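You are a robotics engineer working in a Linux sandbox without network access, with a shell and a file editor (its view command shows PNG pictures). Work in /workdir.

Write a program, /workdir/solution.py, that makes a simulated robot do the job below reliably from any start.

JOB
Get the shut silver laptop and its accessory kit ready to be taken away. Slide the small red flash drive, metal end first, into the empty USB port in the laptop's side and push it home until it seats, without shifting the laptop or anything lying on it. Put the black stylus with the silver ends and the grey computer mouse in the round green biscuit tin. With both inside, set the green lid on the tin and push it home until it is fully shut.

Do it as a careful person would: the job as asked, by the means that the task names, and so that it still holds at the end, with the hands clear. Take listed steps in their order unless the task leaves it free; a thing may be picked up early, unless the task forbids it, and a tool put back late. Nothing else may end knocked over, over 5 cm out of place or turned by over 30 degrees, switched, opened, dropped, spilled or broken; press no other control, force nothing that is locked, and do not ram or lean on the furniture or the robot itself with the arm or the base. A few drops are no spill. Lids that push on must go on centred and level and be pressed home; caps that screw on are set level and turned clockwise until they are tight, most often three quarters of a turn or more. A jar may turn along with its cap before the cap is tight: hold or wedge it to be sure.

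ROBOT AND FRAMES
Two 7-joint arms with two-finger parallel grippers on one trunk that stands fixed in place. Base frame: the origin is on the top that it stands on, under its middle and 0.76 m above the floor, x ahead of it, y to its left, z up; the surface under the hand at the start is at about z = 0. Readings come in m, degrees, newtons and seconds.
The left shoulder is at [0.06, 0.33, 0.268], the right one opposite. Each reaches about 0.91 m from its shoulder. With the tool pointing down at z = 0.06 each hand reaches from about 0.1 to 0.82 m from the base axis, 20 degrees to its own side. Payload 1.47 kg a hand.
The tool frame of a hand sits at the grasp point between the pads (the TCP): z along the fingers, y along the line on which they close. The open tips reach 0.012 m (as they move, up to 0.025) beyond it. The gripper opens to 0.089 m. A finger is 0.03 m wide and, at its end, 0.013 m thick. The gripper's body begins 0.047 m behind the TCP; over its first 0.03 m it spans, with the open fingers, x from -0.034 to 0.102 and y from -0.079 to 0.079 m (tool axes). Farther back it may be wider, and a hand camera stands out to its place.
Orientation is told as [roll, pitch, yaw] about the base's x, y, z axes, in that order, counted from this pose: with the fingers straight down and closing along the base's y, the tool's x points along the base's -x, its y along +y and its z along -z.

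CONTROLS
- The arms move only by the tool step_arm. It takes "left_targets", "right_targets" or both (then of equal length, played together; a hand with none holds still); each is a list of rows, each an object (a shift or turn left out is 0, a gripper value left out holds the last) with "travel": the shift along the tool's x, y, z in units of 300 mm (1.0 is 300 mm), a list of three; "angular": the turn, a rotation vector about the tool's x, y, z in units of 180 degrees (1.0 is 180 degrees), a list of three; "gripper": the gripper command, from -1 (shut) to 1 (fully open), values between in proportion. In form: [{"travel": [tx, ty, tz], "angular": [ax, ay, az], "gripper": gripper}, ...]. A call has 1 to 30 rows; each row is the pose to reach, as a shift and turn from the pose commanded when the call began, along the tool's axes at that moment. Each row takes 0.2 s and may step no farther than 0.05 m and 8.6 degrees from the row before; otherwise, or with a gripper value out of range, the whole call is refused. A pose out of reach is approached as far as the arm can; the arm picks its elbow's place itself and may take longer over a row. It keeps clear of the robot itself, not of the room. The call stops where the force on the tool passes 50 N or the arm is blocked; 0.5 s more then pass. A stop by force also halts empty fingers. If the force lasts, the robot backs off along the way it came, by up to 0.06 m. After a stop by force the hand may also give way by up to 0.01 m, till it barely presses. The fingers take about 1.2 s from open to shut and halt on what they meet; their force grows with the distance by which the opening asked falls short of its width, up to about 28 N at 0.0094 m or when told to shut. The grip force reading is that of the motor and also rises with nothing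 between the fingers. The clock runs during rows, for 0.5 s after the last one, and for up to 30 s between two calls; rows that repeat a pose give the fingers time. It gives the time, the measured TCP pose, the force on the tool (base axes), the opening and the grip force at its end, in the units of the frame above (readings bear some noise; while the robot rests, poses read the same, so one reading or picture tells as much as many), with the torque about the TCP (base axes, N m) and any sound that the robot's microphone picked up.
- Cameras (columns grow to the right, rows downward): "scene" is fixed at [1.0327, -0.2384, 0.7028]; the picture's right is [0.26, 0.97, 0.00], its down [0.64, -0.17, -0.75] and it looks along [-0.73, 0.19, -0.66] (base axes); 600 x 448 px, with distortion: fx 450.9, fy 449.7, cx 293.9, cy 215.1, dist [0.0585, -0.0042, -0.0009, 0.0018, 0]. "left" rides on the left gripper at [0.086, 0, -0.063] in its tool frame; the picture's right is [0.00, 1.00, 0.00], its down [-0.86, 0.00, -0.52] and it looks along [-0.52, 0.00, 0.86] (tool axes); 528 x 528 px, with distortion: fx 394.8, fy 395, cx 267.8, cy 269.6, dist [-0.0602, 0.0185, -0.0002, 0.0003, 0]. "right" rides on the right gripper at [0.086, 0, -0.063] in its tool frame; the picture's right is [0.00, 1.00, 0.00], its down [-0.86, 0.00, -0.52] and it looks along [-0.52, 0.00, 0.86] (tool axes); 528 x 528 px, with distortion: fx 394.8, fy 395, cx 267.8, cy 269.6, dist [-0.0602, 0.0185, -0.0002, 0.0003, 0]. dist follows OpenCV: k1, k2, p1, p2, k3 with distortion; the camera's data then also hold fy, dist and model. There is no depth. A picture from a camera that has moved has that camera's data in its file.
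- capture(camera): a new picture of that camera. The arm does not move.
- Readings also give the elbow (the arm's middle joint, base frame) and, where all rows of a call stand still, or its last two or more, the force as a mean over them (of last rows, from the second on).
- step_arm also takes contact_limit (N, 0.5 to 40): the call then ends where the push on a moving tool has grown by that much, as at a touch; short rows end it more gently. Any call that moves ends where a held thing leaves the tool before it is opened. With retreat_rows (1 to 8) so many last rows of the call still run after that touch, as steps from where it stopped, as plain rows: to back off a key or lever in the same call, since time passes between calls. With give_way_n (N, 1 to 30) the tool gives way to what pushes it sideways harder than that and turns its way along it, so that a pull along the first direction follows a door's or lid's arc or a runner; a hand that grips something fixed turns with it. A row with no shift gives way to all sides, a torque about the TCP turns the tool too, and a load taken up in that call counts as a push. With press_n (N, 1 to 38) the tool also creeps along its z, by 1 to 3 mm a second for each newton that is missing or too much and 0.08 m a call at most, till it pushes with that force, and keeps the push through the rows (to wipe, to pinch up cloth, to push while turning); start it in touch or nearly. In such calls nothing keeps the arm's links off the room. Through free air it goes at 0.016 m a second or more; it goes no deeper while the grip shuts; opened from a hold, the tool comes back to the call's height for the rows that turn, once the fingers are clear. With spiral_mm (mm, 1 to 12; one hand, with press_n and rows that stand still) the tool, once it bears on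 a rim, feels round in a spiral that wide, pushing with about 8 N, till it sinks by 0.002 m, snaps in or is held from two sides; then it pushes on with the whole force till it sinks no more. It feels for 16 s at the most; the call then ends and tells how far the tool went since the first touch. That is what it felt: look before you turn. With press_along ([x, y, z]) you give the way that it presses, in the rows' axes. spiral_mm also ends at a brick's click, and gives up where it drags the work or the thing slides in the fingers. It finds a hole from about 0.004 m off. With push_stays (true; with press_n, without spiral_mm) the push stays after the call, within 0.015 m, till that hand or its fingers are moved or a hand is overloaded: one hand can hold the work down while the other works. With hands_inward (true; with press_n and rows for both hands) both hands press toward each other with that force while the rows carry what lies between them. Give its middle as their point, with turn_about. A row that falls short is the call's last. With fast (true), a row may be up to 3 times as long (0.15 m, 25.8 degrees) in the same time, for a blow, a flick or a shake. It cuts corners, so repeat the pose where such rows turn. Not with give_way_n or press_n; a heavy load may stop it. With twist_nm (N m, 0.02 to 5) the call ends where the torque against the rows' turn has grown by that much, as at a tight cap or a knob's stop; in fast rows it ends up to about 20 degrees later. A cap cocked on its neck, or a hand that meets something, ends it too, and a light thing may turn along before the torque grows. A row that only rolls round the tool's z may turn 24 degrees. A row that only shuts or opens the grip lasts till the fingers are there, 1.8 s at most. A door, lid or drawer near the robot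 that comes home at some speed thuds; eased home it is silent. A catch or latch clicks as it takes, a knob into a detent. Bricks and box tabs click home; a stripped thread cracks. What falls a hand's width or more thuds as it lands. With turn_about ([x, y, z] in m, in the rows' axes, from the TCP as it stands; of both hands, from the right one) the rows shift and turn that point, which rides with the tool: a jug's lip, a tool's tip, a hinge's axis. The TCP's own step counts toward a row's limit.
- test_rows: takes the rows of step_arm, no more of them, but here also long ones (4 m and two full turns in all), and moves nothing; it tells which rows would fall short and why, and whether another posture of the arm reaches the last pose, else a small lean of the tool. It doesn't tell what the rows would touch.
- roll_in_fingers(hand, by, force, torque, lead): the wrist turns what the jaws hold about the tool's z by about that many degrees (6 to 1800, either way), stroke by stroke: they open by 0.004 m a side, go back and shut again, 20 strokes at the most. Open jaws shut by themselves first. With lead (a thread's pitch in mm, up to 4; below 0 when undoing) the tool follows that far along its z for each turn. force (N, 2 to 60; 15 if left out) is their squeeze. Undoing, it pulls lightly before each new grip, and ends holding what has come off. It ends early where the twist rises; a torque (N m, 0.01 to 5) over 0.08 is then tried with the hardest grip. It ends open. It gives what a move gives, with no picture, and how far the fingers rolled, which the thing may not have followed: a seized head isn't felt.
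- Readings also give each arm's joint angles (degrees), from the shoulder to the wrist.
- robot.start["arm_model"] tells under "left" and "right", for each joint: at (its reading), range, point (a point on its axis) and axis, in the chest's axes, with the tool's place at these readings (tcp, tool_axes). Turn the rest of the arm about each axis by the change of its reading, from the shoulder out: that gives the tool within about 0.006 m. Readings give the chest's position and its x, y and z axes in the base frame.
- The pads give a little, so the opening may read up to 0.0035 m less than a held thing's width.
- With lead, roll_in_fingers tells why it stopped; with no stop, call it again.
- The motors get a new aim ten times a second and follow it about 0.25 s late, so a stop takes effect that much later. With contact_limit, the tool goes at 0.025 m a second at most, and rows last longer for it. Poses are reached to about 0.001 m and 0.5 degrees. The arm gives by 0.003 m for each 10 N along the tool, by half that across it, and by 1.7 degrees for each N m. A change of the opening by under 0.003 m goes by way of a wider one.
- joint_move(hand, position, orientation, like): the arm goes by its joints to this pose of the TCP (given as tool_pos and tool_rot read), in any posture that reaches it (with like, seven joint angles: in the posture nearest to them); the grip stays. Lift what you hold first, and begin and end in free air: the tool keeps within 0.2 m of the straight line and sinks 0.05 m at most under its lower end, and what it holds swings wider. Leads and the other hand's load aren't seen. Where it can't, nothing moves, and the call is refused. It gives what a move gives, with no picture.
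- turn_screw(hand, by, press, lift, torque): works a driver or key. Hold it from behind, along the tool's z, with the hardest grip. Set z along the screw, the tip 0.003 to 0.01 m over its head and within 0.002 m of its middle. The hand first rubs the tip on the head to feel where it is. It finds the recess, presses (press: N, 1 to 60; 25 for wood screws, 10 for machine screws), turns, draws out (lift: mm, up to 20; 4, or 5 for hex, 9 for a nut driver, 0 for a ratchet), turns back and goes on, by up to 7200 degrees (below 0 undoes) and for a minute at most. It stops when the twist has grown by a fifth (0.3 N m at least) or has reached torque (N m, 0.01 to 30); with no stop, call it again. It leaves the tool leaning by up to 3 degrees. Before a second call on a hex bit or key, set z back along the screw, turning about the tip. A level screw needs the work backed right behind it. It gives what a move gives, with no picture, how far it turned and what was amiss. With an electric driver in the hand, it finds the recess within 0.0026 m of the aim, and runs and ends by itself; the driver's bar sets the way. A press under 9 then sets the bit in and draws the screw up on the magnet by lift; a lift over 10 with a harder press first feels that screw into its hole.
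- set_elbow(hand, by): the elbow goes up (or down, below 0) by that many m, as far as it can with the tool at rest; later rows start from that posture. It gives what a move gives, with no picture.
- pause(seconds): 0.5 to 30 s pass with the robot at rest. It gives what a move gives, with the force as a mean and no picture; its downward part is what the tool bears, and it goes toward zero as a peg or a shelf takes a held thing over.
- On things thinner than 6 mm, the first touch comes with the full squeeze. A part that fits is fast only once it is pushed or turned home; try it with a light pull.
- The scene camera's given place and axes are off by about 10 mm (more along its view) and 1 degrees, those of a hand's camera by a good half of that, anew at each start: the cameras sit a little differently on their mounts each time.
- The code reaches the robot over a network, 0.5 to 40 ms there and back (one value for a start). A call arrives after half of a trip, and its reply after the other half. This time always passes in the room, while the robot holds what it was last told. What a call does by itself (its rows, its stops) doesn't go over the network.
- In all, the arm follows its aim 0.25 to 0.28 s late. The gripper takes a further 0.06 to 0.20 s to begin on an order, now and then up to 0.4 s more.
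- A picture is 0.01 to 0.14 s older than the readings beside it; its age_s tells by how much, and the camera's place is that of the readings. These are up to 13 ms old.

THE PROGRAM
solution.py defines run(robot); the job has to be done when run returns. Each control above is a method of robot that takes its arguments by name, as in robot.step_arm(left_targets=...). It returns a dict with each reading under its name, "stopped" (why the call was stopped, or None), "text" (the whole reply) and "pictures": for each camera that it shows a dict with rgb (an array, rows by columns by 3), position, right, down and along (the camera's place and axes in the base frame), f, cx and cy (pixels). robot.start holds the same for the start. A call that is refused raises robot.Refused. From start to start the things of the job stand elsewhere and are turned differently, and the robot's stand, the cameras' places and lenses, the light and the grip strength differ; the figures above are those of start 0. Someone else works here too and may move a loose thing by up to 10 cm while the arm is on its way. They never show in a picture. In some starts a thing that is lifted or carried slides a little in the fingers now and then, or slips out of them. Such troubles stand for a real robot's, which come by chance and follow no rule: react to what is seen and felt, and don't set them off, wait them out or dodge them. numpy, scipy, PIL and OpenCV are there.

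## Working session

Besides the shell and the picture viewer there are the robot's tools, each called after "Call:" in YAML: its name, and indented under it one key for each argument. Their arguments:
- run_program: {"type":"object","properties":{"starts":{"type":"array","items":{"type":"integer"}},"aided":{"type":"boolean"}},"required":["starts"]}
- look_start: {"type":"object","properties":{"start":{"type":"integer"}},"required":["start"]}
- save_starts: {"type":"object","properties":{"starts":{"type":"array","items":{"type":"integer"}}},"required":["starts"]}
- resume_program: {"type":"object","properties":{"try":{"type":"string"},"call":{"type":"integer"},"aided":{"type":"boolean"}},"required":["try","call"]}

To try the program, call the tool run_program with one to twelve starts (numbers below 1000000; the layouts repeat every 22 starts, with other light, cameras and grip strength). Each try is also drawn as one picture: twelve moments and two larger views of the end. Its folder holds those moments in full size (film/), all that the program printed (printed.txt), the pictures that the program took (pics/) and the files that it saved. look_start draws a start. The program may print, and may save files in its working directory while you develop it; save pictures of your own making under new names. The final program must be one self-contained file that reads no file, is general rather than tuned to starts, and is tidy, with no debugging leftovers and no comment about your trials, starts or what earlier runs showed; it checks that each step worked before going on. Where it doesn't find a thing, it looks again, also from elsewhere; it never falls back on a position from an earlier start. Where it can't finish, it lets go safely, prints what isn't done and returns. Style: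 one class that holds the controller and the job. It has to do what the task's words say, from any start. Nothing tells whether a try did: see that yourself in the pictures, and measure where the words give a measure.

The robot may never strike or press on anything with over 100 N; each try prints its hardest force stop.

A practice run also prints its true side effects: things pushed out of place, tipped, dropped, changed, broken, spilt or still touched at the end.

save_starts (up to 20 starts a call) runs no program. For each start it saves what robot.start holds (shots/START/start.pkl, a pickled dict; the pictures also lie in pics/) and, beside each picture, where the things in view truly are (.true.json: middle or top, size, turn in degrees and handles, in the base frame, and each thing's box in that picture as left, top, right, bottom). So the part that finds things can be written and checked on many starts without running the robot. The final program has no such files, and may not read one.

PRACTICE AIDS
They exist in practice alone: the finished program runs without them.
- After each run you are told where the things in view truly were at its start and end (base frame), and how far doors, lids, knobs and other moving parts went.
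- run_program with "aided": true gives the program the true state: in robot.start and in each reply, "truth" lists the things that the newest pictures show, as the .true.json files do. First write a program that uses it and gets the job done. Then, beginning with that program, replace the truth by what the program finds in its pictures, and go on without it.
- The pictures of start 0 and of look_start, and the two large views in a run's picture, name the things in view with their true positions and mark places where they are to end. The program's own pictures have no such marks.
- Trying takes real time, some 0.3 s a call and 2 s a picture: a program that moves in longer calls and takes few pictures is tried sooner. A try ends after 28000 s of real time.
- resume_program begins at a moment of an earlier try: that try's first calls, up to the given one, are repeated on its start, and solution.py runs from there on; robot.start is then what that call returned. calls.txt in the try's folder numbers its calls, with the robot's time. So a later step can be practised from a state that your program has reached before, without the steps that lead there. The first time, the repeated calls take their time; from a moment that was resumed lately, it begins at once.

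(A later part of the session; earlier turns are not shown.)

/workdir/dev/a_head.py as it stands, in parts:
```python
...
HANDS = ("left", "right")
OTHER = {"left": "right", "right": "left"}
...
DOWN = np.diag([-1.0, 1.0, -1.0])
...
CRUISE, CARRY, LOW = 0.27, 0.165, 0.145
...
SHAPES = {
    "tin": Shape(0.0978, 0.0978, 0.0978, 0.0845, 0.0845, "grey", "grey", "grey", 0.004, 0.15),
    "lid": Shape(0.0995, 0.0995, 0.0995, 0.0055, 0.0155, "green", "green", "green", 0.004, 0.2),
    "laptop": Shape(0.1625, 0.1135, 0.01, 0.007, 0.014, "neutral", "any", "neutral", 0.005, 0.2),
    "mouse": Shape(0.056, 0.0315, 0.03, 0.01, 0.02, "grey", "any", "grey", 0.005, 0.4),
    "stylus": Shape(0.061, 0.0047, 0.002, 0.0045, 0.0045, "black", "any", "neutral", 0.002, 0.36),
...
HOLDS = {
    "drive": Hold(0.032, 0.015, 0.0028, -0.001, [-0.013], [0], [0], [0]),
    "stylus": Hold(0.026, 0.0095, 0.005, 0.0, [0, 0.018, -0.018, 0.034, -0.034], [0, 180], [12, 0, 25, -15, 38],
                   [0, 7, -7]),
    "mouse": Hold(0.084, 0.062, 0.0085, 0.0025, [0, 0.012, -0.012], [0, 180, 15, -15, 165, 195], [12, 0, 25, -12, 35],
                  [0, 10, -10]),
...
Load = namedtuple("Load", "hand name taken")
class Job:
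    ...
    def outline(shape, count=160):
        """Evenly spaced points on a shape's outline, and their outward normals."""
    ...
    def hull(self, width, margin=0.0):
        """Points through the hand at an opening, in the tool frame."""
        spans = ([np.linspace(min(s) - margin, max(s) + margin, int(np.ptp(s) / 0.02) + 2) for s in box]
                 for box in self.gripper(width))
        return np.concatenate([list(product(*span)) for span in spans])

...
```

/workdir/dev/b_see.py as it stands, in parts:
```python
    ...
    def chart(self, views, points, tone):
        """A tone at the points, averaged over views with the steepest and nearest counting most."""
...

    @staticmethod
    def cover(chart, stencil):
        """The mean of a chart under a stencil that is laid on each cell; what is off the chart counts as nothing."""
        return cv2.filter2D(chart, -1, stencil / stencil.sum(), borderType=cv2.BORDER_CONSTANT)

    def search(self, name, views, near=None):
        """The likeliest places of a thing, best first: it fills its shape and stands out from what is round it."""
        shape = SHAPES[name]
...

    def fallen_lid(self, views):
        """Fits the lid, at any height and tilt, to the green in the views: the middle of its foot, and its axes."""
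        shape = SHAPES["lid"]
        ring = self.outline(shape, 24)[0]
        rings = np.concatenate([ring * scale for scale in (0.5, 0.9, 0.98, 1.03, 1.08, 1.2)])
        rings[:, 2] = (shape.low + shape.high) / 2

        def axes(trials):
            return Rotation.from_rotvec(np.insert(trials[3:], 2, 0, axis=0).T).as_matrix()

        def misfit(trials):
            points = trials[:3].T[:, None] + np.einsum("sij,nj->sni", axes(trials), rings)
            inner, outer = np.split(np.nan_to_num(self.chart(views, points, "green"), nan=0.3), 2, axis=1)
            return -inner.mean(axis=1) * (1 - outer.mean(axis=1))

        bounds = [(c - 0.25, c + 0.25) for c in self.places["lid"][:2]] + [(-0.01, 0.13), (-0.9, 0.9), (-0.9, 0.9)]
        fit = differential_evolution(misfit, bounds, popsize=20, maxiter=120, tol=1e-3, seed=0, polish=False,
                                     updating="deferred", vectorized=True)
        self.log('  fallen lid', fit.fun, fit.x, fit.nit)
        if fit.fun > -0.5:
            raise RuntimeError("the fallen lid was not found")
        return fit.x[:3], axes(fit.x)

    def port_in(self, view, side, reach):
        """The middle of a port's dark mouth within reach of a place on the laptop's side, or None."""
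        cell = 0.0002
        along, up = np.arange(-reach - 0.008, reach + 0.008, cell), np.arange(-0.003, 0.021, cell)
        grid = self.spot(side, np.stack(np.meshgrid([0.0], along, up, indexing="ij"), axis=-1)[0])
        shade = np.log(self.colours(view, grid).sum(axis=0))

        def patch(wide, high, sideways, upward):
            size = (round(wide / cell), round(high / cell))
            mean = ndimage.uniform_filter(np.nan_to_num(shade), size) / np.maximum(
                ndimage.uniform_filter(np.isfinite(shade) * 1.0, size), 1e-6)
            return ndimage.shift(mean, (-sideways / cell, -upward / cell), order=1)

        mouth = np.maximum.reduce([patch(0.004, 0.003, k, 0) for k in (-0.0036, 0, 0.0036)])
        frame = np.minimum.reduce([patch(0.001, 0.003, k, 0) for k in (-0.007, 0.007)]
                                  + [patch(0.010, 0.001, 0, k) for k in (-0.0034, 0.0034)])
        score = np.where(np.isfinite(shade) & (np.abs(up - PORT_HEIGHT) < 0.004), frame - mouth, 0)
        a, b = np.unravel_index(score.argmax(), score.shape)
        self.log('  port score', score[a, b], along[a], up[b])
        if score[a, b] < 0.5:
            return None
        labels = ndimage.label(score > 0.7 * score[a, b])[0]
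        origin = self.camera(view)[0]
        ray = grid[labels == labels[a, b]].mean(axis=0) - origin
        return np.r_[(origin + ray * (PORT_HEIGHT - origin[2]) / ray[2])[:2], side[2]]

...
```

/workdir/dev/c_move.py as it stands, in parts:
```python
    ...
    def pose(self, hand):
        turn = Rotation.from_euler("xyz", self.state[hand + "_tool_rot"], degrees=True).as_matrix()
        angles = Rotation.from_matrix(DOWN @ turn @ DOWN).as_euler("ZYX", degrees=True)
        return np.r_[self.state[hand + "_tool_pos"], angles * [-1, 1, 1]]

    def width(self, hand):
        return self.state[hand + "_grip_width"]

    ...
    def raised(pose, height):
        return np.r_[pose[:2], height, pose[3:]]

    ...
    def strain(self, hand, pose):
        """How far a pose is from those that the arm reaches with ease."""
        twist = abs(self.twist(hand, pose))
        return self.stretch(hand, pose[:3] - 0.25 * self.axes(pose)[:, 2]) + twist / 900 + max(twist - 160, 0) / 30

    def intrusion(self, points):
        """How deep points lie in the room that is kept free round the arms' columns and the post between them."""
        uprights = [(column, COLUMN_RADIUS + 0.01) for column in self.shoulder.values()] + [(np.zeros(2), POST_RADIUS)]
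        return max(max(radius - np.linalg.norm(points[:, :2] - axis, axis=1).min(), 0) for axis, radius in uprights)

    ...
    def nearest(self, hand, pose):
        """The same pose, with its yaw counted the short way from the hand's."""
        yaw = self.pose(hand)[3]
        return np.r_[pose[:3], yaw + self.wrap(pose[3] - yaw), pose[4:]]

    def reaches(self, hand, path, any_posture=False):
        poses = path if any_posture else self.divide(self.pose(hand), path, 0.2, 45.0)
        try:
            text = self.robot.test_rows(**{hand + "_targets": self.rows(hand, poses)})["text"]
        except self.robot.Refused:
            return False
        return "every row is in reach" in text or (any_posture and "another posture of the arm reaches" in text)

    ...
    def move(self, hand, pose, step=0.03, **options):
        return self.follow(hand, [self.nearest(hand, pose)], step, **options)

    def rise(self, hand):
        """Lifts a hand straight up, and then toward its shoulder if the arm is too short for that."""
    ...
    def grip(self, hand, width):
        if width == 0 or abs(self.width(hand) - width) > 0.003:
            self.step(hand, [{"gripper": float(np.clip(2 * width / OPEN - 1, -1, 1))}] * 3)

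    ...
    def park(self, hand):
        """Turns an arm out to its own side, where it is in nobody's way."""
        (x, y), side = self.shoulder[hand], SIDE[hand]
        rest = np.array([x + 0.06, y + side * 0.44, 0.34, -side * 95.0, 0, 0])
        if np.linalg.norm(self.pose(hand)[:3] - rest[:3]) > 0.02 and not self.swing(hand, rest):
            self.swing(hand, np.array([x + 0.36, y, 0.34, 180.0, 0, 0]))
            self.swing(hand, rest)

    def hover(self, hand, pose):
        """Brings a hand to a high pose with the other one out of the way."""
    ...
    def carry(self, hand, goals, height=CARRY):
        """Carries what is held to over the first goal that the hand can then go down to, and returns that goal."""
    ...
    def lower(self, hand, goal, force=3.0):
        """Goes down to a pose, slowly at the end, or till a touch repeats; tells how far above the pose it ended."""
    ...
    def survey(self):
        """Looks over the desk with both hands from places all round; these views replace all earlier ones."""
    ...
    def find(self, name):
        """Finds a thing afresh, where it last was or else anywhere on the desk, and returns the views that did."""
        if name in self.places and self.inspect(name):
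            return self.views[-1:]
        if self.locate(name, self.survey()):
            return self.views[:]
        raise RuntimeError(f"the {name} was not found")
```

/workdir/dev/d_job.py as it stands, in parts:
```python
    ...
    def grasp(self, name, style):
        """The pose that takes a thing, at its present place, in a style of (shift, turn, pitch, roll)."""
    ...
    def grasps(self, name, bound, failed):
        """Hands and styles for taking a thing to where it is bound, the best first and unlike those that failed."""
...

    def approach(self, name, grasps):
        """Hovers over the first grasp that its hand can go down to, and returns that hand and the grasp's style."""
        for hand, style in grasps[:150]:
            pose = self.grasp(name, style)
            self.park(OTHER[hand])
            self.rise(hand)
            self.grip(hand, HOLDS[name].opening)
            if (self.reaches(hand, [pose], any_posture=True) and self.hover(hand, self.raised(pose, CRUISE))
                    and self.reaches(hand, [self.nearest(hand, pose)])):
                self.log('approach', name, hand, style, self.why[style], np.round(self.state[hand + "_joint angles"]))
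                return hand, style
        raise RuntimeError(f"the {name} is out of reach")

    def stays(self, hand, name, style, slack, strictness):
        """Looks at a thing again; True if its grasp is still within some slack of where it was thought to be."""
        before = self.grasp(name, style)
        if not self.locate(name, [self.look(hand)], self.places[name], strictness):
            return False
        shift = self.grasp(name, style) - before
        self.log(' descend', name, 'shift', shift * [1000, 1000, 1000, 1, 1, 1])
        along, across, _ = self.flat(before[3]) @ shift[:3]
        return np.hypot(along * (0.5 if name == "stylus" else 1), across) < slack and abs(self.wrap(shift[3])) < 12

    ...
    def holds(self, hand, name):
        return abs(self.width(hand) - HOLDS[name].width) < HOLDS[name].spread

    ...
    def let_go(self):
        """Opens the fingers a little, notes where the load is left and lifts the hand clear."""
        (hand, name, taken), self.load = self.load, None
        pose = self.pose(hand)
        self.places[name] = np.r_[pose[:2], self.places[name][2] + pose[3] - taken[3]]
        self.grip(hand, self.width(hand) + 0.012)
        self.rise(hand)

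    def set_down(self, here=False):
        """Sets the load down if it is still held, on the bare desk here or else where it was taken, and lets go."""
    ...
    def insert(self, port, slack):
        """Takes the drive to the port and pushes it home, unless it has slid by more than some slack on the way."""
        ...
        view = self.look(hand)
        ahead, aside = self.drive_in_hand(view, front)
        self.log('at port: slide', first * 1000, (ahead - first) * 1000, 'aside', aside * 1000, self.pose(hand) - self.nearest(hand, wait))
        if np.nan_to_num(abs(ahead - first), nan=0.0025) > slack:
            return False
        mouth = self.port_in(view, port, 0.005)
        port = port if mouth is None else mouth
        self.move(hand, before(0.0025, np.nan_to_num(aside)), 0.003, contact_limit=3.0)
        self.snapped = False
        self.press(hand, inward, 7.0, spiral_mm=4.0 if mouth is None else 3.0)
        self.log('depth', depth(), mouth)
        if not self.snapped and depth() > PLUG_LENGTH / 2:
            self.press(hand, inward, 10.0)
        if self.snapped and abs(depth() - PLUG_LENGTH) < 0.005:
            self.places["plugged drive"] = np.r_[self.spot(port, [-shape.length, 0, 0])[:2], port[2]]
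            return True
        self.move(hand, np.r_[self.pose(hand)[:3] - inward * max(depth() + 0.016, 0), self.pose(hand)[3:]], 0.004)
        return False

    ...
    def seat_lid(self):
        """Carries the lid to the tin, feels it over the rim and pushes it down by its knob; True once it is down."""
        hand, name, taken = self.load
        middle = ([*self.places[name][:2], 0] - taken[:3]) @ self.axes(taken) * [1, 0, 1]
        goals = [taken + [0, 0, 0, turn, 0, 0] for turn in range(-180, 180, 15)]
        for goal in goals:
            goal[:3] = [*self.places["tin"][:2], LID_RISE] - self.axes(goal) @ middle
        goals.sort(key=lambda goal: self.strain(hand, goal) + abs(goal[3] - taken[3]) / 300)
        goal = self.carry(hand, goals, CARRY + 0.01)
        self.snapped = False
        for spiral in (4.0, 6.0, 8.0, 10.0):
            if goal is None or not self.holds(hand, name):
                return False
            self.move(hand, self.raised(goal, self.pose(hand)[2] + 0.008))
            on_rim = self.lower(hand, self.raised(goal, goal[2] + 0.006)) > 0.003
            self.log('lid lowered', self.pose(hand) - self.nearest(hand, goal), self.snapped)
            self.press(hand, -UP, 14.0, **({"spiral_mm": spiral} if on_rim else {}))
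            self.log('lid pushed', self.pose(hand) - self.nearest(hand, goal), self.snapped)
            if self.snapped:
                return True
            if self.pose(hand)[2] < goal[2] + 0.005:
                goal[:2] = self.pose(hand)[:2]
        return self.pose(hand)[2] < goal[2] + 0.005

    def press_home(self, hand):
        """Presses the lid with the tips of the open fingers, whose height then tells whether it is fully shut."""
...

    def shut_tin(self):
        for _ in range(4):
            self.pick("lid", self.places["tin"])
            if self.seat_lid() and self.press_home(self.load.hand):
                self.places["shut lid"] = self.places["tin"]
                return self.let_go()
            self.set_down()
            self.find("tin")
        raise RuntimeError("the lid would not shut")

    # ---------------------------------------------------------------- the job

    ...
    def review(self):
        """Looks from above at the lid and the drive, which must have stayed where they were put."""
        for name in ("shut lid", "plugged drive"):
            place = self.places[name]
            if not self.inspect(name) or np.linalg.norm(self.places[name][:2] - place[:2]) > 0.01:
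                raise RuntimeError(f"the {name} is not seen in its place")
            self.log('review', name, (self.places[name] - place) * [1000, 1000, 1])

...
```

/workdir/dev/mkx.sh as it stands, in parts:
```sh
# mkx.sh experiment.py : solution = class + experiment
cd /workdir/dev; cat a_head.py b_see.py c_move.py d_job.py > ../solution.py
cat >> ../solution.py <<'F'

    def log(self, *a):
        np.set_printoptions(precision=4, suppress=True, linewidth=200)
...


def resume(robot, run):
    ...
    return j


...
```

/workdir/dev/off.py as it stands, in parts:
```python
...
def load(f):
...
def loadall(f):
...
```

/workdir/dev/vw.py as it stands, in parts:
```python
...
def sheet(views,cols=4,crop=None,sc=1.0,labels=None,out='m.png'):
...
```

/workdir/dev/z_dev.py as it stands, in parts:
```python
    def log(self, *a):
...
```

```bash
cd /workdir/dev; python3 - <<'E'
s=open('b_see.py').read()
old=s[s.index("    def fallen_lid("):s.index("    def port_in(")]
new='''    def fallen_lid(self, views):
        """Fits the lid, at any height and tilt, to the green in the views: the middle of its foot and its axes."""
        shape = SHAPES["lid"]
        rings = np.concatenate([self.outline(shape, 24)[0] * scale for scale in (0.5, 0.9, 0.98, 1.03, 1.08, 1.2)])
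        rings[:, 2] = (shape.low + shape.high) / 2

        def tilted(trials):
            return Rotation.from_rotvec(np.insert(trials[3:], 2, 0, axis=0).T).as_matrix()

        def misfit(trials):
            points = trials[:3].T[:, None] + np.einsum("sij,nj->sni", tilted(trials), rings)
            inner, outer = np.split(np.nan_to_num(self.chart(views, points, "green"), nan=0.3), 2, axis=1)
            return inner.mean(axis=1) * (outer.mean(axis=1) - 1)

        bounds = [(c - 0.25, c + 0.25) for c in self.places["lid"][:2]] + [(-0.01, 0.13), (-0.9, 0.9), (-0.9, 0.9)]
        fit = differential_evolution(misfit, bounds, popsize=20, maxiter=120, tol=1e-3, seed=len(self.views),
                                     polish=False, updating="deferred", vectorized=True)
        self.log('  fallen lid', fit.fun, fit.x, fit.nit)
        return (fit.x[:3], tilted(fit.x)) if fit.fun < -0.6 else (None, None)

'''
new=new.replace("seed=len(self.views),\n                                     polish=False, updating","seed=0, polish=False,\n                                     updating")
s=s.replace(old,new)
open('b_see.py','w').write(s)

s=open('a_head.py').read()
s=s.replace('''    @staticmethod
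    def flat(yaw):''','''    @staticmethod
    def posed(position, axes):
        """The pose that has these tool axes."""
        return np.r_[position, Rotation.from_matrix(DOWN @ axes).as_euler("ZYX", degrees=True) * [-1, 1, 1]]

    @staticmethod
    def flat(yaw):''')
open('a_head.py','w').write(s)

s=open('c_move.py').read()
s=s.replace('''        angles = Rotation.from_matrix(DOWN @ turn @ DOWN).as_euler("ZYX", degrees=True)
        return np.r_[self.state[hand + "_tool_pos"], angles * [-1, 1, 1]]
''','''        return self.posed(self.state[hand + "_tool_pos"], turn @ DOWN)
''')
open('c_move.py','w').write(s)

s=open('d_job.py').read()
old=s[s.index("    def approach("):s.index("    def stays(")]
new='''    def poise(self, hand, name, pose):
        """Hovers over a grasp with the fingers opened for it; False if the hand cannot go down to it."""
        self.park(OTHER[hand])
        self.rise(hand)
        self.grip(hand, HOLDS[name].opening)
        return (self.reaches(hand, [pose], any_posture=True) and self.hover(hand, self.raised(pose, CRUISE))
                and self.reaches(hand, [self.nearest(hand, pose)]))

    def approach(self, name, grasps):
        """Hovers over the first grasp that its hand can go down to, and returns that hand and the grasp's style."""
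        for hand, style in grasps[:150]:
            if self.poise(hand, name, self.grasp(name, style)):
                self.log('approach', name, hand, style, self.why[style], np.round(self.state[hand + "_joint angles"]))
                return hand, style
        raise RuntimeError(f"the {name} is out of reach")

'''
s=s.replace(old,new)
old=s[s.index("    def shut_tin("):s.index("    # ---------------------------------------------------------------- the job")]
new='''    def retake_lid(self, home):
        """Grips a lid that has fallen onto something, as if it had been taken at its home place on the desk.

        False if it lies flat on the desk or is not seen, which leaves it to be picked up in the usual way.
        """
        hold = HOLDS["lid"]
        for _ in range(3):
            foot, tilt = self.fallen_lid(self.survey())
            if foot is None or foot[2] < 0.005:
                return False
            self.places["lid"], options = home, []
            for turn, pitch in product(range(0, 360, 15), hold.pitches):
                taken = self.grasp("lid", (0, turn, pitch, 0))
                pose = self.posed(foot + tilt @ (taken[:3] - [*home[:2], 0]), tilt @ self.axes(taken))
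                points = pose[:3] + self.hull(hold.opening) @ self.axes(pose).T
                cost = 40 * self.intrusion(points) + abs(pitch) / 40 + abs(pose[5]) / 12
                options += [(cost + self.strain(hand, pose), hand, pose, taken) for hand in HANDS]
            self.places["lid"] = np.r_[foot[:2], 0]
            for _, hand, pose, taken in sorted(options, key=lambda option: option[0])[:60]:
                if self.poise(hand, "lid", pose):
                    self.log('retake', hand, pose, taken, np.round(self.state[hand + "_joint angles"]))
                    self.move(hand, self.raised(pose, pose[2] + 0.06))
                    self.lower(hand, pose, 2.0)
                    self.grip(hand, 0.0)
                    self.log(' closed', self.width(hand), self.pose(hand) - self.nearest(hand, pose))
                    if self.holds(hand, "lid"):
                        self.places["lid"], self.load = home, Load(hand, "lid", taken)
                        return True
                    self.grip(hand, hold.opening)
                    break
        raise RuntimeError("the fallen lid could not be picked up")

    def shut_tin(self):
        self.pick("lid", self.places["tin"])
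        for _ in range(6):
            hand, home = self.load.hand, self.places["lid"]
            on_tin = np.linalg.norm(self.pose(hand)[:2] - self.places["tin"][:2]) < 0.02
            if (on_tin and self.press_home(hand)) or (self.seat_lid() and self.press_home(hand)):
                self.places["shut lid"] = self.places["tin"]
                return self.let_go()
            self.set_down()
            if not self.retake_lid(home):
                self.find("tin")
                self.pick("lid", self.places["tin"])
        raise RuntimeError("the lid would not shut")

'''
s=s.replace(old,new)
open('d_job.py','w').write(s)
E
cat > x3.py <<'E'
def run(robot):
    j = resume(robot, '042_start1119')
    home = np.array([0.2805, 0.3097, 0.0])
    j.places['lid'] = np.array([0.2472, 0.0916, 0.0])
    plain = j.pick
    def pick(name, bound):
        j.pick = plain
        j.log('retake', j.retake_lid(home))
    j.pick = pick
    try:
        j.shut_tin()
        j.review()
    except RuntimeError as e:
        j.log('TROUBLE', e)
    keep(j)
E
sh mkx.sh x3.py
```

```text
(no output)
```

Call:
resume_program:
  try: "042_start1119"
  call: 205

```text
start 1119: the program ran to its end; ended at 530 s after 132 calls; force stops 0; side effects: none; picture: runs/043_start1119/film.png
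truly, at the start (base frame, m): stylus middle [0.351, -0.169, 0.005], turned -164.0 degrees; tin top [0.226, 0.061, 0.004], turned 167.0 degrees; computer mouse middle [0.178, -0.172, 0.019], turned 134.0 degrees; biscuit tin middle [0.226, 0.061, 0.043], turned 167.0 degrees; flash drive middle [0.486, -0.12, 0.004], turned -90.0 degrees; memory card middle [0.342, -0.315, 0.001], turned -20.0 degrees; stylus stand middle [0.575, -0.31, 0.025], turned -90.0 degrees; mug middle [0.48, -0.41, 0.053], turned 115.0 degrees; kitchen scale tare button middle [0.503, 0.135, 0.06], slid to -0.0 (shut 0.0, open 0.002); pencil middle [0.669, -0.344, 0.089], turned -9.0 degrees; coaster middle [0.487, -0.426, 0.003], turned -90.0 degrees; marker pen middle [0.697, -0.333, 0.072], turned 37.0 degrees; pen middle [0.683, -0.372, 0.075], turned 49.0 degrees; memory card middle [0.625, -0.002, 0.009], turned 5.0 degrees; pen middle [0.719, -0.328, 0.075], turned -132.0 degrees; lid middle [0.28, 0.31, 0.017], turned -90.0 degrees
truly, at the end (base frame, m): biscuit tin middle [0.229, 0.062, 0.043], turned 167.0 degrees; flash drive middle [0.654, -0.018, 0.009], turned 5.0 degrees; memory card middle [0.625, -0.002, 0.009], turned 5.0 degrees; kitchen scale tare button middle [0.503, 0.135, 0.06], slid to -0.0 (shut 0.0, open 0.002); kitchen scale middle [0.589, 0.19, 0.053], turned -90.0 degrees; folded glasses middle [0.228, 0.87, 0.021], turned -86.0 degrees; laptop lid middle [0.548, 0.15, 0.014], turned to -0.0 degrees (shut 0.0, open 105.0); notebook middle [0.59, 0.19, 0.037], turned 0.0 degrees; laptop middle [0.55, 0.15, 0.007], turned -85.0 degrees; notebook middle [0.59, 0.19, 0.025], turned 0.0 degrees; pencil middle [0.669, -0.344, 0.089], turned -9.0 degrees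; pen middle [0.719, -0.328, 0.075], turned -132.0 degrees; marker pen middle [0.697, -0.333, 0.072], turned 37.0 degrees; power bank middle [0.315, 0.77, 0.012], turned -90.0 degrees; pencil middle [0.732, -0.355, 0.089], turned 170.0 degrees; stylus stand middle [0.575, -0.31, 0.025], turned -90.0 degrees
truly, parts that move: kitchen scale tare button slides from 0 (shut) to 2 (open) mm: -0 at the start, -0 to -0 on the way, -0 at the end; kitchen timer dial turns from 0 (shut) to 355 (open) degrees: 0 at the start, 0 to 0 on the way, 0 at the end; laptop lid turns from 0 (shut) to 105 (open) degrees: -0 at the start, -0 to -0 on the way, -0 at the end
```

```bash
cd /workdir; cat runs/043_start1119/log.txt; cat runs/043_start1119/printed.txt
```

```text
[386]   fallen lid -0.9734762951272914 [ 0.2786  0.1584  0.0562 -0.391   0.3759] 48
[405] retake left [   0.2945    0.1749    0.0942 -135.1892  -31.0666   -0.6808] [  0.2805   0.3097   0.0444 225.       0.       0.    ] [  8. -28.   2. 138.  26.  89.  50.]
[412]  closed 0.0208 [ 0.0016  0.0012  0.0019 -0.0108 -0.1334 -0.1192]
[412] retake True
[414]   stop left [   0.2648    0.1106    0.1728 -135.1     -14.        0.    ] stopped in row 8 (left hand): the held thing left the tool; the commanded pose is now the  None
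[414] set down lid False 0.0
[469]   fallen lid -0.9728747768050355 [ 0.2805  0.1576  0.0562 -0.3893  0.3821] 45
[486] retake left [   0.2966    0.174     0.0941 -135.0912  -31.2506   -0.3262] [  0.2805   0.3097   0.0444 225.       0.       0.    ] [ 11. -27.   0. 138.  26.  88.  51.]
[494]  closed 0.0204 [ 0.0013  0.0001  0.0022 -0.3088  0.2506 -0.5738]
[500]   stop left [   0.227     0.0607    0.1331 -134.7       0.1       0.1   ] stopped in row 2 (left hand): the force on the tool changed by as much as was asked; the c None
[502]   stop left [   0.2264    0.0607    0.1229 -135.3      -0.3       0.1   ] stopped in row 8 (left hand): the force on the tool changed by as much as was asked; the c None
[502] lid lowered [-0.001  -0.0002  0.0075 -0.3    -0.3     0.1   ] False
[504]  pressed [   0.2267    0.0595    0.1223 -135.4      -0.3       0.2   ] None  [[-5.06, 3.71, 11.49]]
[504] lid pushed [-0.0007 -0.0014  0.0069 -0.4    -0.3     0.2   ] False
[506] lid lowered [-0.0003 -0.      0.0069  0.1     0.1     0.    ] False
[508]  pressed [   0.2269    0.0596    0.1159 -134.9       0.1      -0.2   ] snap  [[-6.65, 2.26, 10.29]]
[508] lid pushed [-0.0005 -0.0013  0.0005  0.1     0.1    -0.2   ] True
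[511]   stop left [   0.2275    0.061     0.1129 -134.8       0.1      -0.2   ] stopped in row 2 (left hand): the force on the tool changed by as much as was asked; the c None
[511] lid felt 0.001097340345578346
[514]  pressed [   0.228     0.0603    0.1124 -134.8       0.1       0.    ] None  [[-2.49, 3.08, 14.87]]
[514] lid pressed 0.0005973403455783455
[526]   locate shut lid True [ 0.2307  0.0623 -0.0001] 0.84/1.00 0.84/1.00
[526] review shut lid [ 3.2824  1.4254 -0.0001]
[530]   locate plugged drive True [ 0.6554 -0.0246 94.6903] 0.53/0.56 0.62/1.00
[530] review plugged drive [ 0.3367  0.5453 -0.3433]
```

View /workdir/runs/043_start1119/film.png

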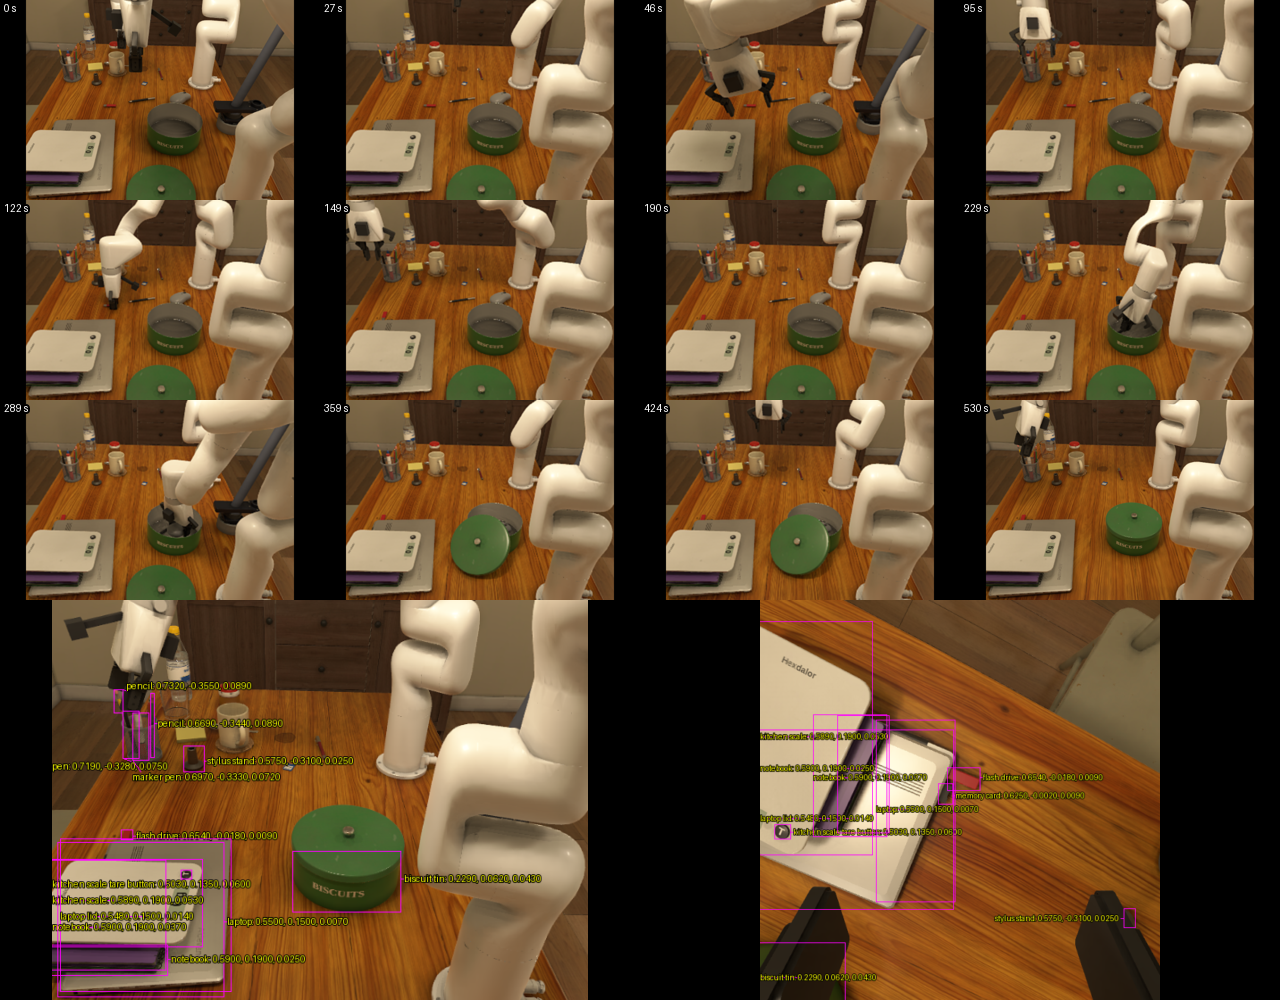

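```bash
cd /workdir; for k in 'lid felt' 'lid pressed'; do cat runs/0{29,30,34,39,42}_*/log.txt | grep "$k" | awk '{print $NF*1000}' | sort -g | awk -v k="$k" '{a[NR]=$1} END{print k, NR, a[1], a[int(NR*0.1)], a[int(NR/2)], a[int(NR*0.9)], a[NR]}'; done; cat runs/042_*/log.txt | grep -e 'lid pushed' -e 'lid lowered' | cut -c1-100
```

```text
lid felt 57 0.241754 0.583721 1.13412 1.31984 1.43322
lid pressed 57 -0.57298 -0.0427975 0.43027 0.657815 0.907198
[299] lid lowered [-0.0012 -0.0009  0.006   0.      0.1     0.1   ] False
[301] lid pushed [-0.0002 -0.0004 -0.0001  0.     -0.1     0.1   ] True
[390] lid lowered [-0.0004 -0.0001  0.0099  0.      0.      0.    ] False
[392] lid pushed [ 0.0001 -0.0001  0.0002  0.      0.      0.    ] True
[424] lid lowered [-0.0004  0.0008  0.006  -0.1     0.     -0.3   ] False
[426] lid pushed [ 0.0001  0.0012 -0.0001 -0.1    -0.2    -0.2   ] True
[336] lid lowered [0.0003 0.     0.0048 0.     0.     0.    ] False
[338] lid pushed [ 0.0007 -0.0005 -0.0001  0.      0.1     0.    ] True
[346] lid lowered [-0.0002  0.      0.0064  0.1    -0.2    -0.1   ] False
[348] lid pushed [ 0.0004 -0.0001 -0.0005  0.1    -0.2     0.    ] True
[318] lid lowered [0.0002 0.0004 0.0062 0.1    0.1    0.    ] False
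[320] lid pushed [ 0.0012 -0.0003 -0.0002 -0.3    -0.1     0.    ] True
[336] lid lowered [-0.0004 -0.0004  0.0059  0.1     0.1     0.    ] False
[338] lid pushed [ 0.001  -0.0004 -0.      0.1     0.1     0.    ] True
[402] lid lowered [-0.0002  0.0002  0.0045  0.      0.      0.    ] False
[404] lid pushed [ 0.0009  0.0003  0.0003 -0.1     0.     -0.1   ] True
[332] lid lowered [-0.0001  0.0005  0.0065 -0.1     0.1    -0.2   ] False
[334] lid pushed [ 0.0004 -0.0001  0.0001 -0.1     0.1    -0.1   ] True
[347] lid lowered [0.0005 0.0002 0.0062 0.     0.     0.    ] False
[349] lid pushed [ 0.0004 -0.0002 -0.0002 -0.1     0.      0.1   ] True
[294] lid lowered [-0.001   0.      0.0066 -0.1     0.2    -0.4   ] False
[296] lid pushed [-0.0013  0.0001  0.0002  0.      0.     -0.1   ] True
```

```bash
cd /workdir/dev; cat > x3.py <<'E'
def drop(j, dx, dy):
    hand, name, taken = j.load
    home = j.places['lid']
    goals = [np.r_[j.places['tin'][:2] + [dx, dy], 0.17, taken[3] + t, taken[4:]] for t in (0, 45, -45, 90, -90, 180)]
    g = j.carry(hand, goals, 0.175)
    j.log('DROP at', dx, dy, g is not None)
    j.grip(hand, 0.035); j.grip(hand, 0.0)
    j.set_down()
    if not j.retake_lid(home):
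        j.log('flat')
        j.find('tin'); j.pick('lid', j.places['tin'])

def run(robot):
    j = resume(robot, RUN)
    j.places['lid'] = np.array(HOME)
    try:
        j.find('tin')
        j.pick('lid', j.places['tin'])
        for d in DROPS:
            drop(j, *d)
        plain = j.pick
        def pick(name, bound):
            j.pick = plain
        j.pick = pick
        j.shut_tin()
        j.review()
    except RuntimeError as e:
        j.log('TROUBLE', e)
    keep(j)
E
cp x3.py x4.py; cat >> x4.py <<'E'
RUN, HOME, DROPS = '042_start1119', [0.2805, 0.3097, 0.0], [(0, 0.08), (0.05, 0), (0, -0.025), (0, -0.13), (0.01, 0)]
E
sh mkx.sh x4.py; sed -n 176,186p ../runs/042_start1119/calls.txt
```

```text
176 281.6 s step_arm
177 285.9 s step_arm
178 287.5 s step_arm
179 288.8 s step_arm
180 290.9 s step_arm
181 294.4 s joint_move
182 298.1 s joint_move
183 299.1 s pause
184 299.2 s capture
185 302.2 s joint_move
186 302.2 s test_rows
```

Call:
resume_program:
  try: "042_start1119"
  call: 184

```text
start 1119: the program ran to its end; ended at 834 s after 347 calls; force stops 0; side effects: none; picture: runs/044_start1119/film.png
truly, at the start (base frame, m): stylus middle [0.351, -0.169, 0.005], turned -164.0 degrees; tin top [0.226, 0.061, 0.004], turned 167.0 degrees; computer mouse middle [0.178, -0.172, 0.019], turned 134.0 degrees; biscuit tin middle [0.226, 0.061, 0.043], turned 167.0 degrees; flash drive middle [0.486, -0.12, 0.004], turned -90.0 degrees; memory card middle [0.342, -0.315, 0.001], turned -20.0 degrees; stylus stand middle [0.575, -0.31, 0.025], turned -90.0 degrees; mug middle [0.48, -0.41, 0.053], turned 115.0 degrees; kitchen scale tare button middle [0.503, 0.135, 0.06], slid to -0.0 (shut 0.0, open 0.002); pencil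 middle [0.669, -0.344, 0.089], turned -9.0 degrees; coaster middle [0.487, -0.426, 0.003], turned -90.0 degrees; marker pen middle [0.697, -0.333, 0.072], turned 37.0 degrees; pen middle [0.683, -0.372, 0.075], turned 49.0 degrees; memory card middle [0.625, -0.002, 0.009], turned 5.0 degrees; pen middle [0.719, -0.328, 0.075], turned -132.0 degrees; lid middle [0.28, 0.31, 0.017], turned -90.0 degrees
truly, at the end (base frame, m): biscuit tin middle [0.226, 0.063, 0.043], turned 167.0 degrees; flash drive middle [0.654, -0.018, 0.009], turned 5.0 degrees; memory card middle [0.625, -0.002, 0.009], turned 5.0 degrees; kitchen scale tare button middle [0.503, 0.135, 0.06], slid to -0.0 (shut 0.0, open 0.002); kitchen scale middle [0.589, 0.19, 0.053], turned -90.0 degrees; folded glasses middle [0.228, 0.87, 0.021], turned -86.0 degrees; laptop lid middle [0.548, 0.15, 0.014], turned to -0.0 degrees (shut 0.0, open 105.0); notebook middle [0.59, 0.19, 0.037], turned 0.0 degrees; laptop middle [0.55, 0.15, 0.007], turned -85.0 degrees; notebook middle [0.59, 0.19, 0.025], turned 0.0 degrees; pencil middle [0.669, -0.344, 0.089], turned -9.0 degrees; pen middle [0.719, -0.328, 0.075], turned -132.0 degrees; marker pen middle [0.697, -0.333, 0.072], turned 37.0 degrees; power bank middle [0.315, 0.77, 0.012], turned -90.0 degrees; pencil middle [0.732, -0.355, 0.089], turned 170.0 degrees; stylus stand middle [0.575, -0.31, 0.025], turned -90.0 degrees
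truly, parts that move: kitchen scale tare button slides from 0 (shut) to 2 (open) mm: -0 at the start, -0 to -0 on the way, -0 at the end; kitchen timer dial turns from 0 (shut) to 355 (open) degrees: 0 at the start, 0 to 0 on the way, 0 at the end; laptop lid turns from 0 (shut) to 105 (open) degrees: -0 at the start, -0 to -0 on the way, -0 at the end
```

```bash
cd /workdir; cut -c1-170 runs/044_start1119/log.txt; cd dev; python3 - <<'E'
from vw import *
j=loadall('../runs/044_start1119/all.pkl')
V=[v for v in j.views if abs(v['pose'][0]-0.33)<0.005 and abs(v['pose'][1]-0.13)<0.005]
sheet(V+j.views[-2:-1],4,None,0.55)
E
```

```text
[304]   locate tin True [ 0.2273  0.0612 -0.    ] 0.99/1.00 0.99/1.00
[308]   locate lid True [ 0.2814  0.3096 -0.0001] 0.82/1.00 0.82/1.00
[319] approach lid left (0, 180, 0, 0) (np.float64(0.0), np.float64(0.0), np.float64(0.091), 0) [  4. -53.   1. 151.   0.  82.   5.]
[321]   locate lid True [ 0.2803  0.3095 -0.0001] 0.82/1.00 0.82/1.00
[321]  descend lid shift [-1.0964 -0.1036  0.      0.      0.      0.    ]
[330]  closed lid 0.0211 [  0.2804   0.3095   0.0445 179.9      0.3      0.    ]
[333] DROP at 0 0.08 True
[336] set down lid False 0.0
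[394]   fallen lid -0.9553548785345831 [ 0.2491  0.1747  0.0524 -0.4666  0.1634] 60
[415] retake left [ 0.256   0.1946  0.0915 75.5823 28.2371 -2.3148] [ 0.2803  0.3095  0.0444 75.      0.      0.    ] [  -3.  -50.    7.  152.   32.   88. -108.]
[421]   stop left [ 0.2565  0.1952  0.0933 75.5    28.2    -2.2   ] stopped in row 6 (left hand): the force on the tool changed by as much as was asked; the c None
[423]  closed 0.0213 [-0.0002  0.0011  0.0032 -0.0823  0.2629  0.5148]
[425]   stop left [ 0.2741  0.1252  0.1737 75.2    12.4    -1.2   ] stopped in row 8 (left hand): the held thing left the tool; the commanded pose is now the  None
[425] DROP at 0.05 0 False
[428] set down lid False 0.0
[483]   fallen lid -0.9523985200538684 [ 0.2459  0.1778  0.0513 -0.4605  0.1525] 57
[502] retake left [ 0.2524  0.1975  0.0906 75.4327 27.7455 -1.7519] [ 0.2803  0.3095  0.0444 75.      0.      0.    ] [  -2.  -51.    6.  152.   31.   88. -107.]
[508]   stop left [ 0.2527  0.1968  0.0927 75.     27.7    -1.2   ] stopped in row 6 (left hand): the force on the tool changed by as much as was asked; the c None
[510]  closed 0.021 [ 0.0011  0.      0.0034 -0.1327  0.1545  0.2519]
[513] DROP at 0 -0.025 True
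[517] set down lid False 0.0
[572]   fallen lid -0.837495086905693 [0.2296 0.0422 0.0815 0.1112 0.0745] 61
[593] retake left [  0.2329   0.0373   0.1255 119.9656  -7.654   -0.5148] [  0.2803   0.3095   0.0444 120.       0.       0.    ] [ 57. -20.   2. 129.   1.  79.  -1.]
[600]  closed 0.0214 [-0.001  -0.0001  0.0002  0.1344 -0.046   0.0148]
[603] DROP at 0 -0.13 True
[606] set down lid False 0.0001
[666]   fallen lid -0.9453831626274993 [ 0.2284 -0.0572  0.0525  0.497   0.048 ] 64
[690] retake right [  0.2304  -0.0783   0.0914 -90.7615  28.4628   3.002 ] [  0.2803   0.3095   0.0444 270.       0.       0.    ] [ 14. -55.  19. 156.  45.  72. -76.]
[698]  closed 0.0202 [-0.0005 -0.0004  0.0024 -0.1385 -0.3628 -0.202 ]
[701] DROP at 0.01 0 True
[704] set down lid False 0.0
[760]   fallen lid -0.833706416406615 [0.2363 0.0586 0.0836 0.0454 0.1187] 63
[782] retake right [  0.2416   0.0566   0.1276 165.0478  -7.2424   0.7548] [  0.2803   0.3095   0.0444 165.       0.       0.    ] [ 60.  -9.   2. 120.   8.  70.  73.]
[789]  closed 0.0211 [ 0.0003 -0.0011 -0.0006 -0.1478 -0.1576 -0.0548]
[792]   stop right [  0.2423   0.0565   0.1216 164.9     -6.9      0.8   ] stopped in row 3 (right hand): the force on the tool changed by as much as was asked; the  None
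[794]   stop right [  0.2424   0.0566   0.1216 164.9     -6.9      0.8   ] stopped in row 3 (right hand): the force on the tool changed by as much as was asked; the  None
[794] lid pressed 0.007896125818666222
[802] lid lowered [-0.0001  0.0002  0.0072 -0.     -0.2     0.3   ] False
[804]  pressed [  0.2274   0.0617   0.1226 165.      -0.2      0.2   ] None  [[-2.5, -6.21, 12.41]]
[804] lid pushed [ 0.0001  0.0005  0.0072 -0.     -0.2     0.2   ] False
[807]   stop right [  0.2268   0.0616   0.1224 165.      -0.1     -0.2   ] stopped in row 3 (right hand): the force on the tool changed by as much as was asked; the  None
[807] lid lowered [-0.0005  0.0004  0.007  -0.     -0.1    -0.2   ] False
[809]  pressed [  0.2271   0.062    0.1224 164.9     -0.1     -0.2   ] None  [[-2.39, -4.18, 11.98]]
[809] lid pushed [-0.0002  0.0008  0.007  -0.1    -0.1    -0.2   ] False
[811] lid lowered [ 0.0001  0.0001  0.0067  0.4     0.3    -0.3   ] False
[813]  pressed [  0.2289   0.0618   0.116  165.3      0.3      0.3   ] snap  [[1.09, -5.81, 9.27]]
[813] lid pushed [0.0016 0.0006 0.0006 0.3    0.3    0.3   ] True
[816]   stop right [  0.2282   0.0621   0.1128 165.4      0.2      0.2   ] stopped in row 2 (right hand): the force on the tool changed by as much as was asked; the  None
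[816] lid felt 0.0009323970225427886
[818]  pressed [  0.2285   0.063    0.1125 165.3      0.2      0.1   ] None  [[-0.94, -4.73, 14.58]]
[818] lid pressed 0.0006323970225427938
[830]   locate shut lid True [0.2268 0.063  0.    ] 0.85/1.00 0.85/1.00
[830] review shut lid [-0.4439  1.7684  0.    ]
[834]   locate plugged drive True [ 0.6553 -0.0247 94.5617] 0.53/0.62 0.62/0.98
[834] review plugged drive [ 0.2959  0.4215 -0.4718]
```

View /workdir/dev/m.png

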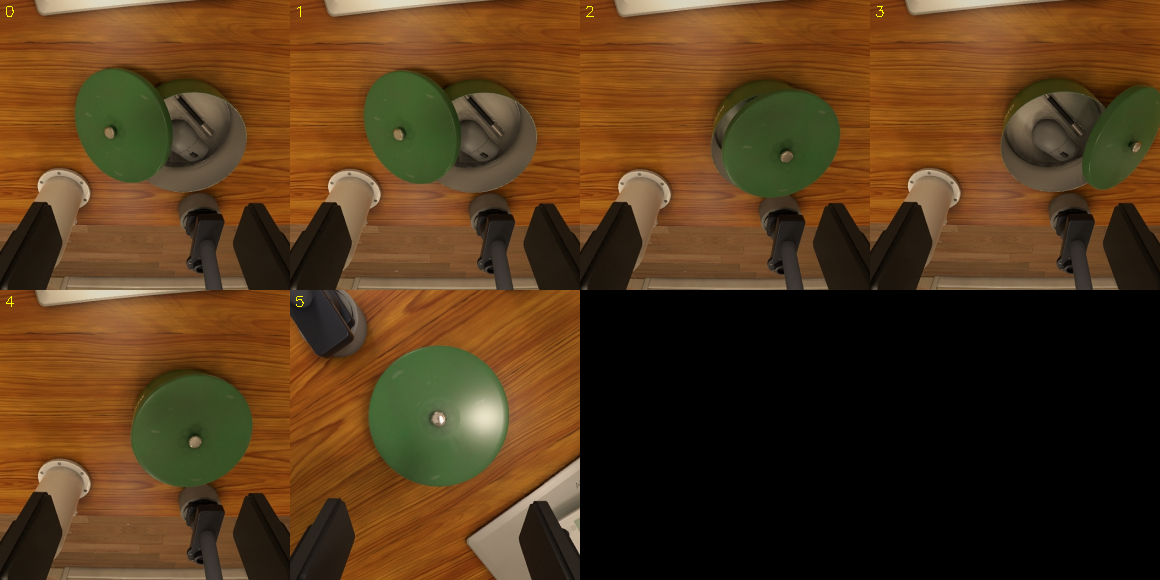

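```bash
cd /workdir/dev; python3 - <<'E'
s=open('d_job.py').read()
s=s.replace('''        goal = self.carry(hand, goals, CARRY + 0.01)
        self.snapped = False
''','''        self.snapped = False
        goal = self.carry(hand, goals, CARRY + 0.01)
''')
open('d_job.py','w').write(s)
E
for r in ../runs/042_*; do echo $r $(grep 'locate tin True' $r/log.txt | tail -1 | cut -c20-55) $(grep 'locate lid True' $r/log.txt | tail -1 | cut -c20-55) $(grep 'locate laptop True' $r/log.txt | tail -1 | cut -c25-60) $(grep 'in tin mouse' $r/log.txt | tail -1 | cut -c1-6); done
```

```text
../runs/042_start1107 True [0.2411 0.0774 0. ] 0.99/1.0 True [ 0.2307 0.3594 -0. ] 0.74/ e [ 0.5 0.2007 95.0329] 0.61/0.8 [259]
../runs/042_start1111 True [0.2579 0.1765 0.0002] 0.99/1.0 True [ 0.2805 0.5105 -0.0001] 0.75/ e [ 0.5491 0.3494 95.0035] 0.62/0.7 [353]
../runs/042_start1112 True [ 0.2093 -0.1522 -0. ] 0.99/ True [ 0.2808 0.1091 -0.0001] 0.79/ e [ 0.5506 -0.0509 94.9886] 0.59/0.8 [391]
../runs/042_start1113 True [0.3077 0.2092 0. ] 0.99/1.0 True [ 0.2799 0.51 -0. ] 0.75/ e [ 0.5492 0.3503 94.9606] 0.61/0.7 [298]
../runs/042_start1114 True [ 0.2306 -0.0305 0. ] 0.99/ True [0.2811 0.4095 0. ] 0.77/1.0 e [ 0.5504 0.2492 95.0143] 0.61/0.7 [311]
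../runs/042_start1115 True [0.1931 0.0454 0. ] 0.90/0.9 True [ 0.2305 0.2593 -0. ] 0.77/ e [ 0.4992 0.0999 94.9633] 0.60/0.8 [281]
../runs/042_start1116 True [0.2524 0.0374 0. ] 1.00/1.0 True [ 0.2813 0.3094 -0. ] 0.82/ e [ 0.5507 0.1502 94.9036] 0.61/0.8 [302]
../runs/042_start1117 True [ 0.173 0.006 -0.0004] 0.90/ True [ 0.2307 0.4601 -0. ] 0.77/ e [ 0.5003 0.3003 95.0132] 0.61/0.7 [362]
../runs/042_start1118 True [ 0.2259 0.0798 -0. ] 0.99/ True [ 0.2806 0.3099 -0. ] 0.80/ e [ 0.5504 0.151 95.0131] 0.62/0.8 [296]
../runs/042_start1119 True [ 0.2274 0.0609 -0.0001] 0.79/ True [ 0.2805 0.3097 -0. ] 0.82/ e [ 0.5513 0.1503 95.0335] 0.60/0.8 [299]
../runs/042_start1120 True [ 0.1627 0.0238 -0.0003] 0.83/ True [0.2808 0.3097 0. ] 0.75/1.0 e [ 0.5505 0.1501 95.0484] 0.61/0.8 [306]
../runs/042_start1121 True [0.2336 0.1037 0.0001] 1.00/1.0 True [ 0.2801 0.4096 -0.0001] 0.75/ e [ 0.5512 0.2497 95.0112] 0.61/0.8 [258]
```

```bash
cd /workdir/dev; cp x3.py x4.py; cat >> x4.py <<'E'
RUN, HOME, DROPS = '042_start1117', [0.2307, 0.4601, 0.0], [(0.08, 0.26), (0.15, 0.27), (0.05, 0.15), (0.03, 0.05), (0.0, 0.0)]
E
sh mkx.sh x4.py; awk '$2>=358 && $2<=364' ../runs/042_start1117/calls.txt;  awk '$2>=294 && $2<=300' ../runs/042_start1113/calls.txt
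```

```text
218 361.3 s joint_move
219 362.3 s pause
220 362.4 s capture
174 296.6 s joint_move
175 296.6 s test_rows
176 297.4 s step_arm
177 298.5 s pause
178 298.5 s capture
179 300.0 s step_arm
```

Call:
resume_program:
  try: "042_start1117"
  call: 220

```text
start 1117: the program ran to its end; ended at 914 s after 353 calls; force stops 0; side effects: tin/cap was dropped, not set down; picture: runs/045_start1117/film.png
truly, at the start (base frame, m): stylus middle [0.507, -0.067, 0.005], turned 43.0 degrees; tin top [0.173, 0.007, 0.004], turned 99.0 degrees; computer mouse middle [0.058, -0.186, 0.019], turned -30.0 degrees; biscuit tin middle [0.173, 0.007, 0.043], turned 99.0 degrees; kitchen scale tare button middle [0.453, 0.285, 0.06], slid to -0.0 (shut 0.0, open 0.002); flash drive middle [0.436, 0.03, 0.004], turned -90.0 degrees; kitchen scale middle [0.539, 0.34, 0.053], turned -90.0 degrees; memory card middle [0.292, -0.165, 0.001], turned -20.0 degrees; stylus stand middle [0.525, -0.16, 0.025], turned -90.0 degrees; pencil middle [0.619, -0.194, 0.089], turned -9.0 degrees; mug middle [0.43, -0.26, 0.053], turned 115.0 degrees; notebook middle [0.54, 0.34, 0.037], turned 0.0 degrees; laptop lid middle [0.498, 0.3, 0.014], turned to -0.0 degrees (shut 0.0, open 105.0); notebook middle [0.54, 0.34, 0.025], turned 0.0 degrees; laptop middle [0.5, 0.3, 0.007], turned -85.0 degrees; pen middle [0.633, -0.222, 0.075], turned 49.0 degrees
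truly, at the end (base frame, m): biscuit tin middle [0.174, 0.006, 0.043], turned 99.0 degrees; memory card middle [0.575, 0.148, 0.009], turned 5.0 degrees; flash drive middle [0.604, 0.132, 0.009], turned 5.0 degrees; kitchen scale tare button middle [0.453, 0.285, 0.06], slid to -0.0 (shut 0.0, open 0.002); kitchen scale middle [0.539, 0.34, 0.053], turned -90.0 degrees; notebook middle [0.54, 0.34, 0.037], turned 0.0 degrees; laptop lid middle [0.498, 0.3, 0.014], turned to -0.0 degrees (shut 0.0, open 105.0); laptop middle [0.5, 0.3, 0.007], turned -85.0 degrees; notebook middle [0.54, 0.34, 0.025], turned 0.0 degrees; pencil middle [0.619, -0.194, 0.089], turned -9.0 degrees; pen middle [0.669, -0.178, 0.075], turned -132.0 degrees; marker pen middle [0.647, -0.183, 0.072], turned 37.0 degrees; stylus stand middle [0.525, -0.16, 0.025], turned -90.0 degrees; pencil middle [0.682, -0.205, 0.089], turned 170.0 degrees; pen middle [0.633, -0.222, 0.075], turned 49.0 degrees; pen pot middle [0.65, -0.199, 0.049], turned -70.0 degrees
truly, parts that move: kitchen scale tare button slides from 0 (shut) to 2 (open) mm: -0 at the start, -0 to -0 on the way, -0 at the end; laptop lid turns from 0 (shut) to 105 (open) degrees: -0 at the start, -0 to -0 on the way, -0 at the end; kitchen timer dial turns from 0 (shut) to 355 (open) degrees: 0 at the start, 0 to 0 on the way, 0 at the end
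```

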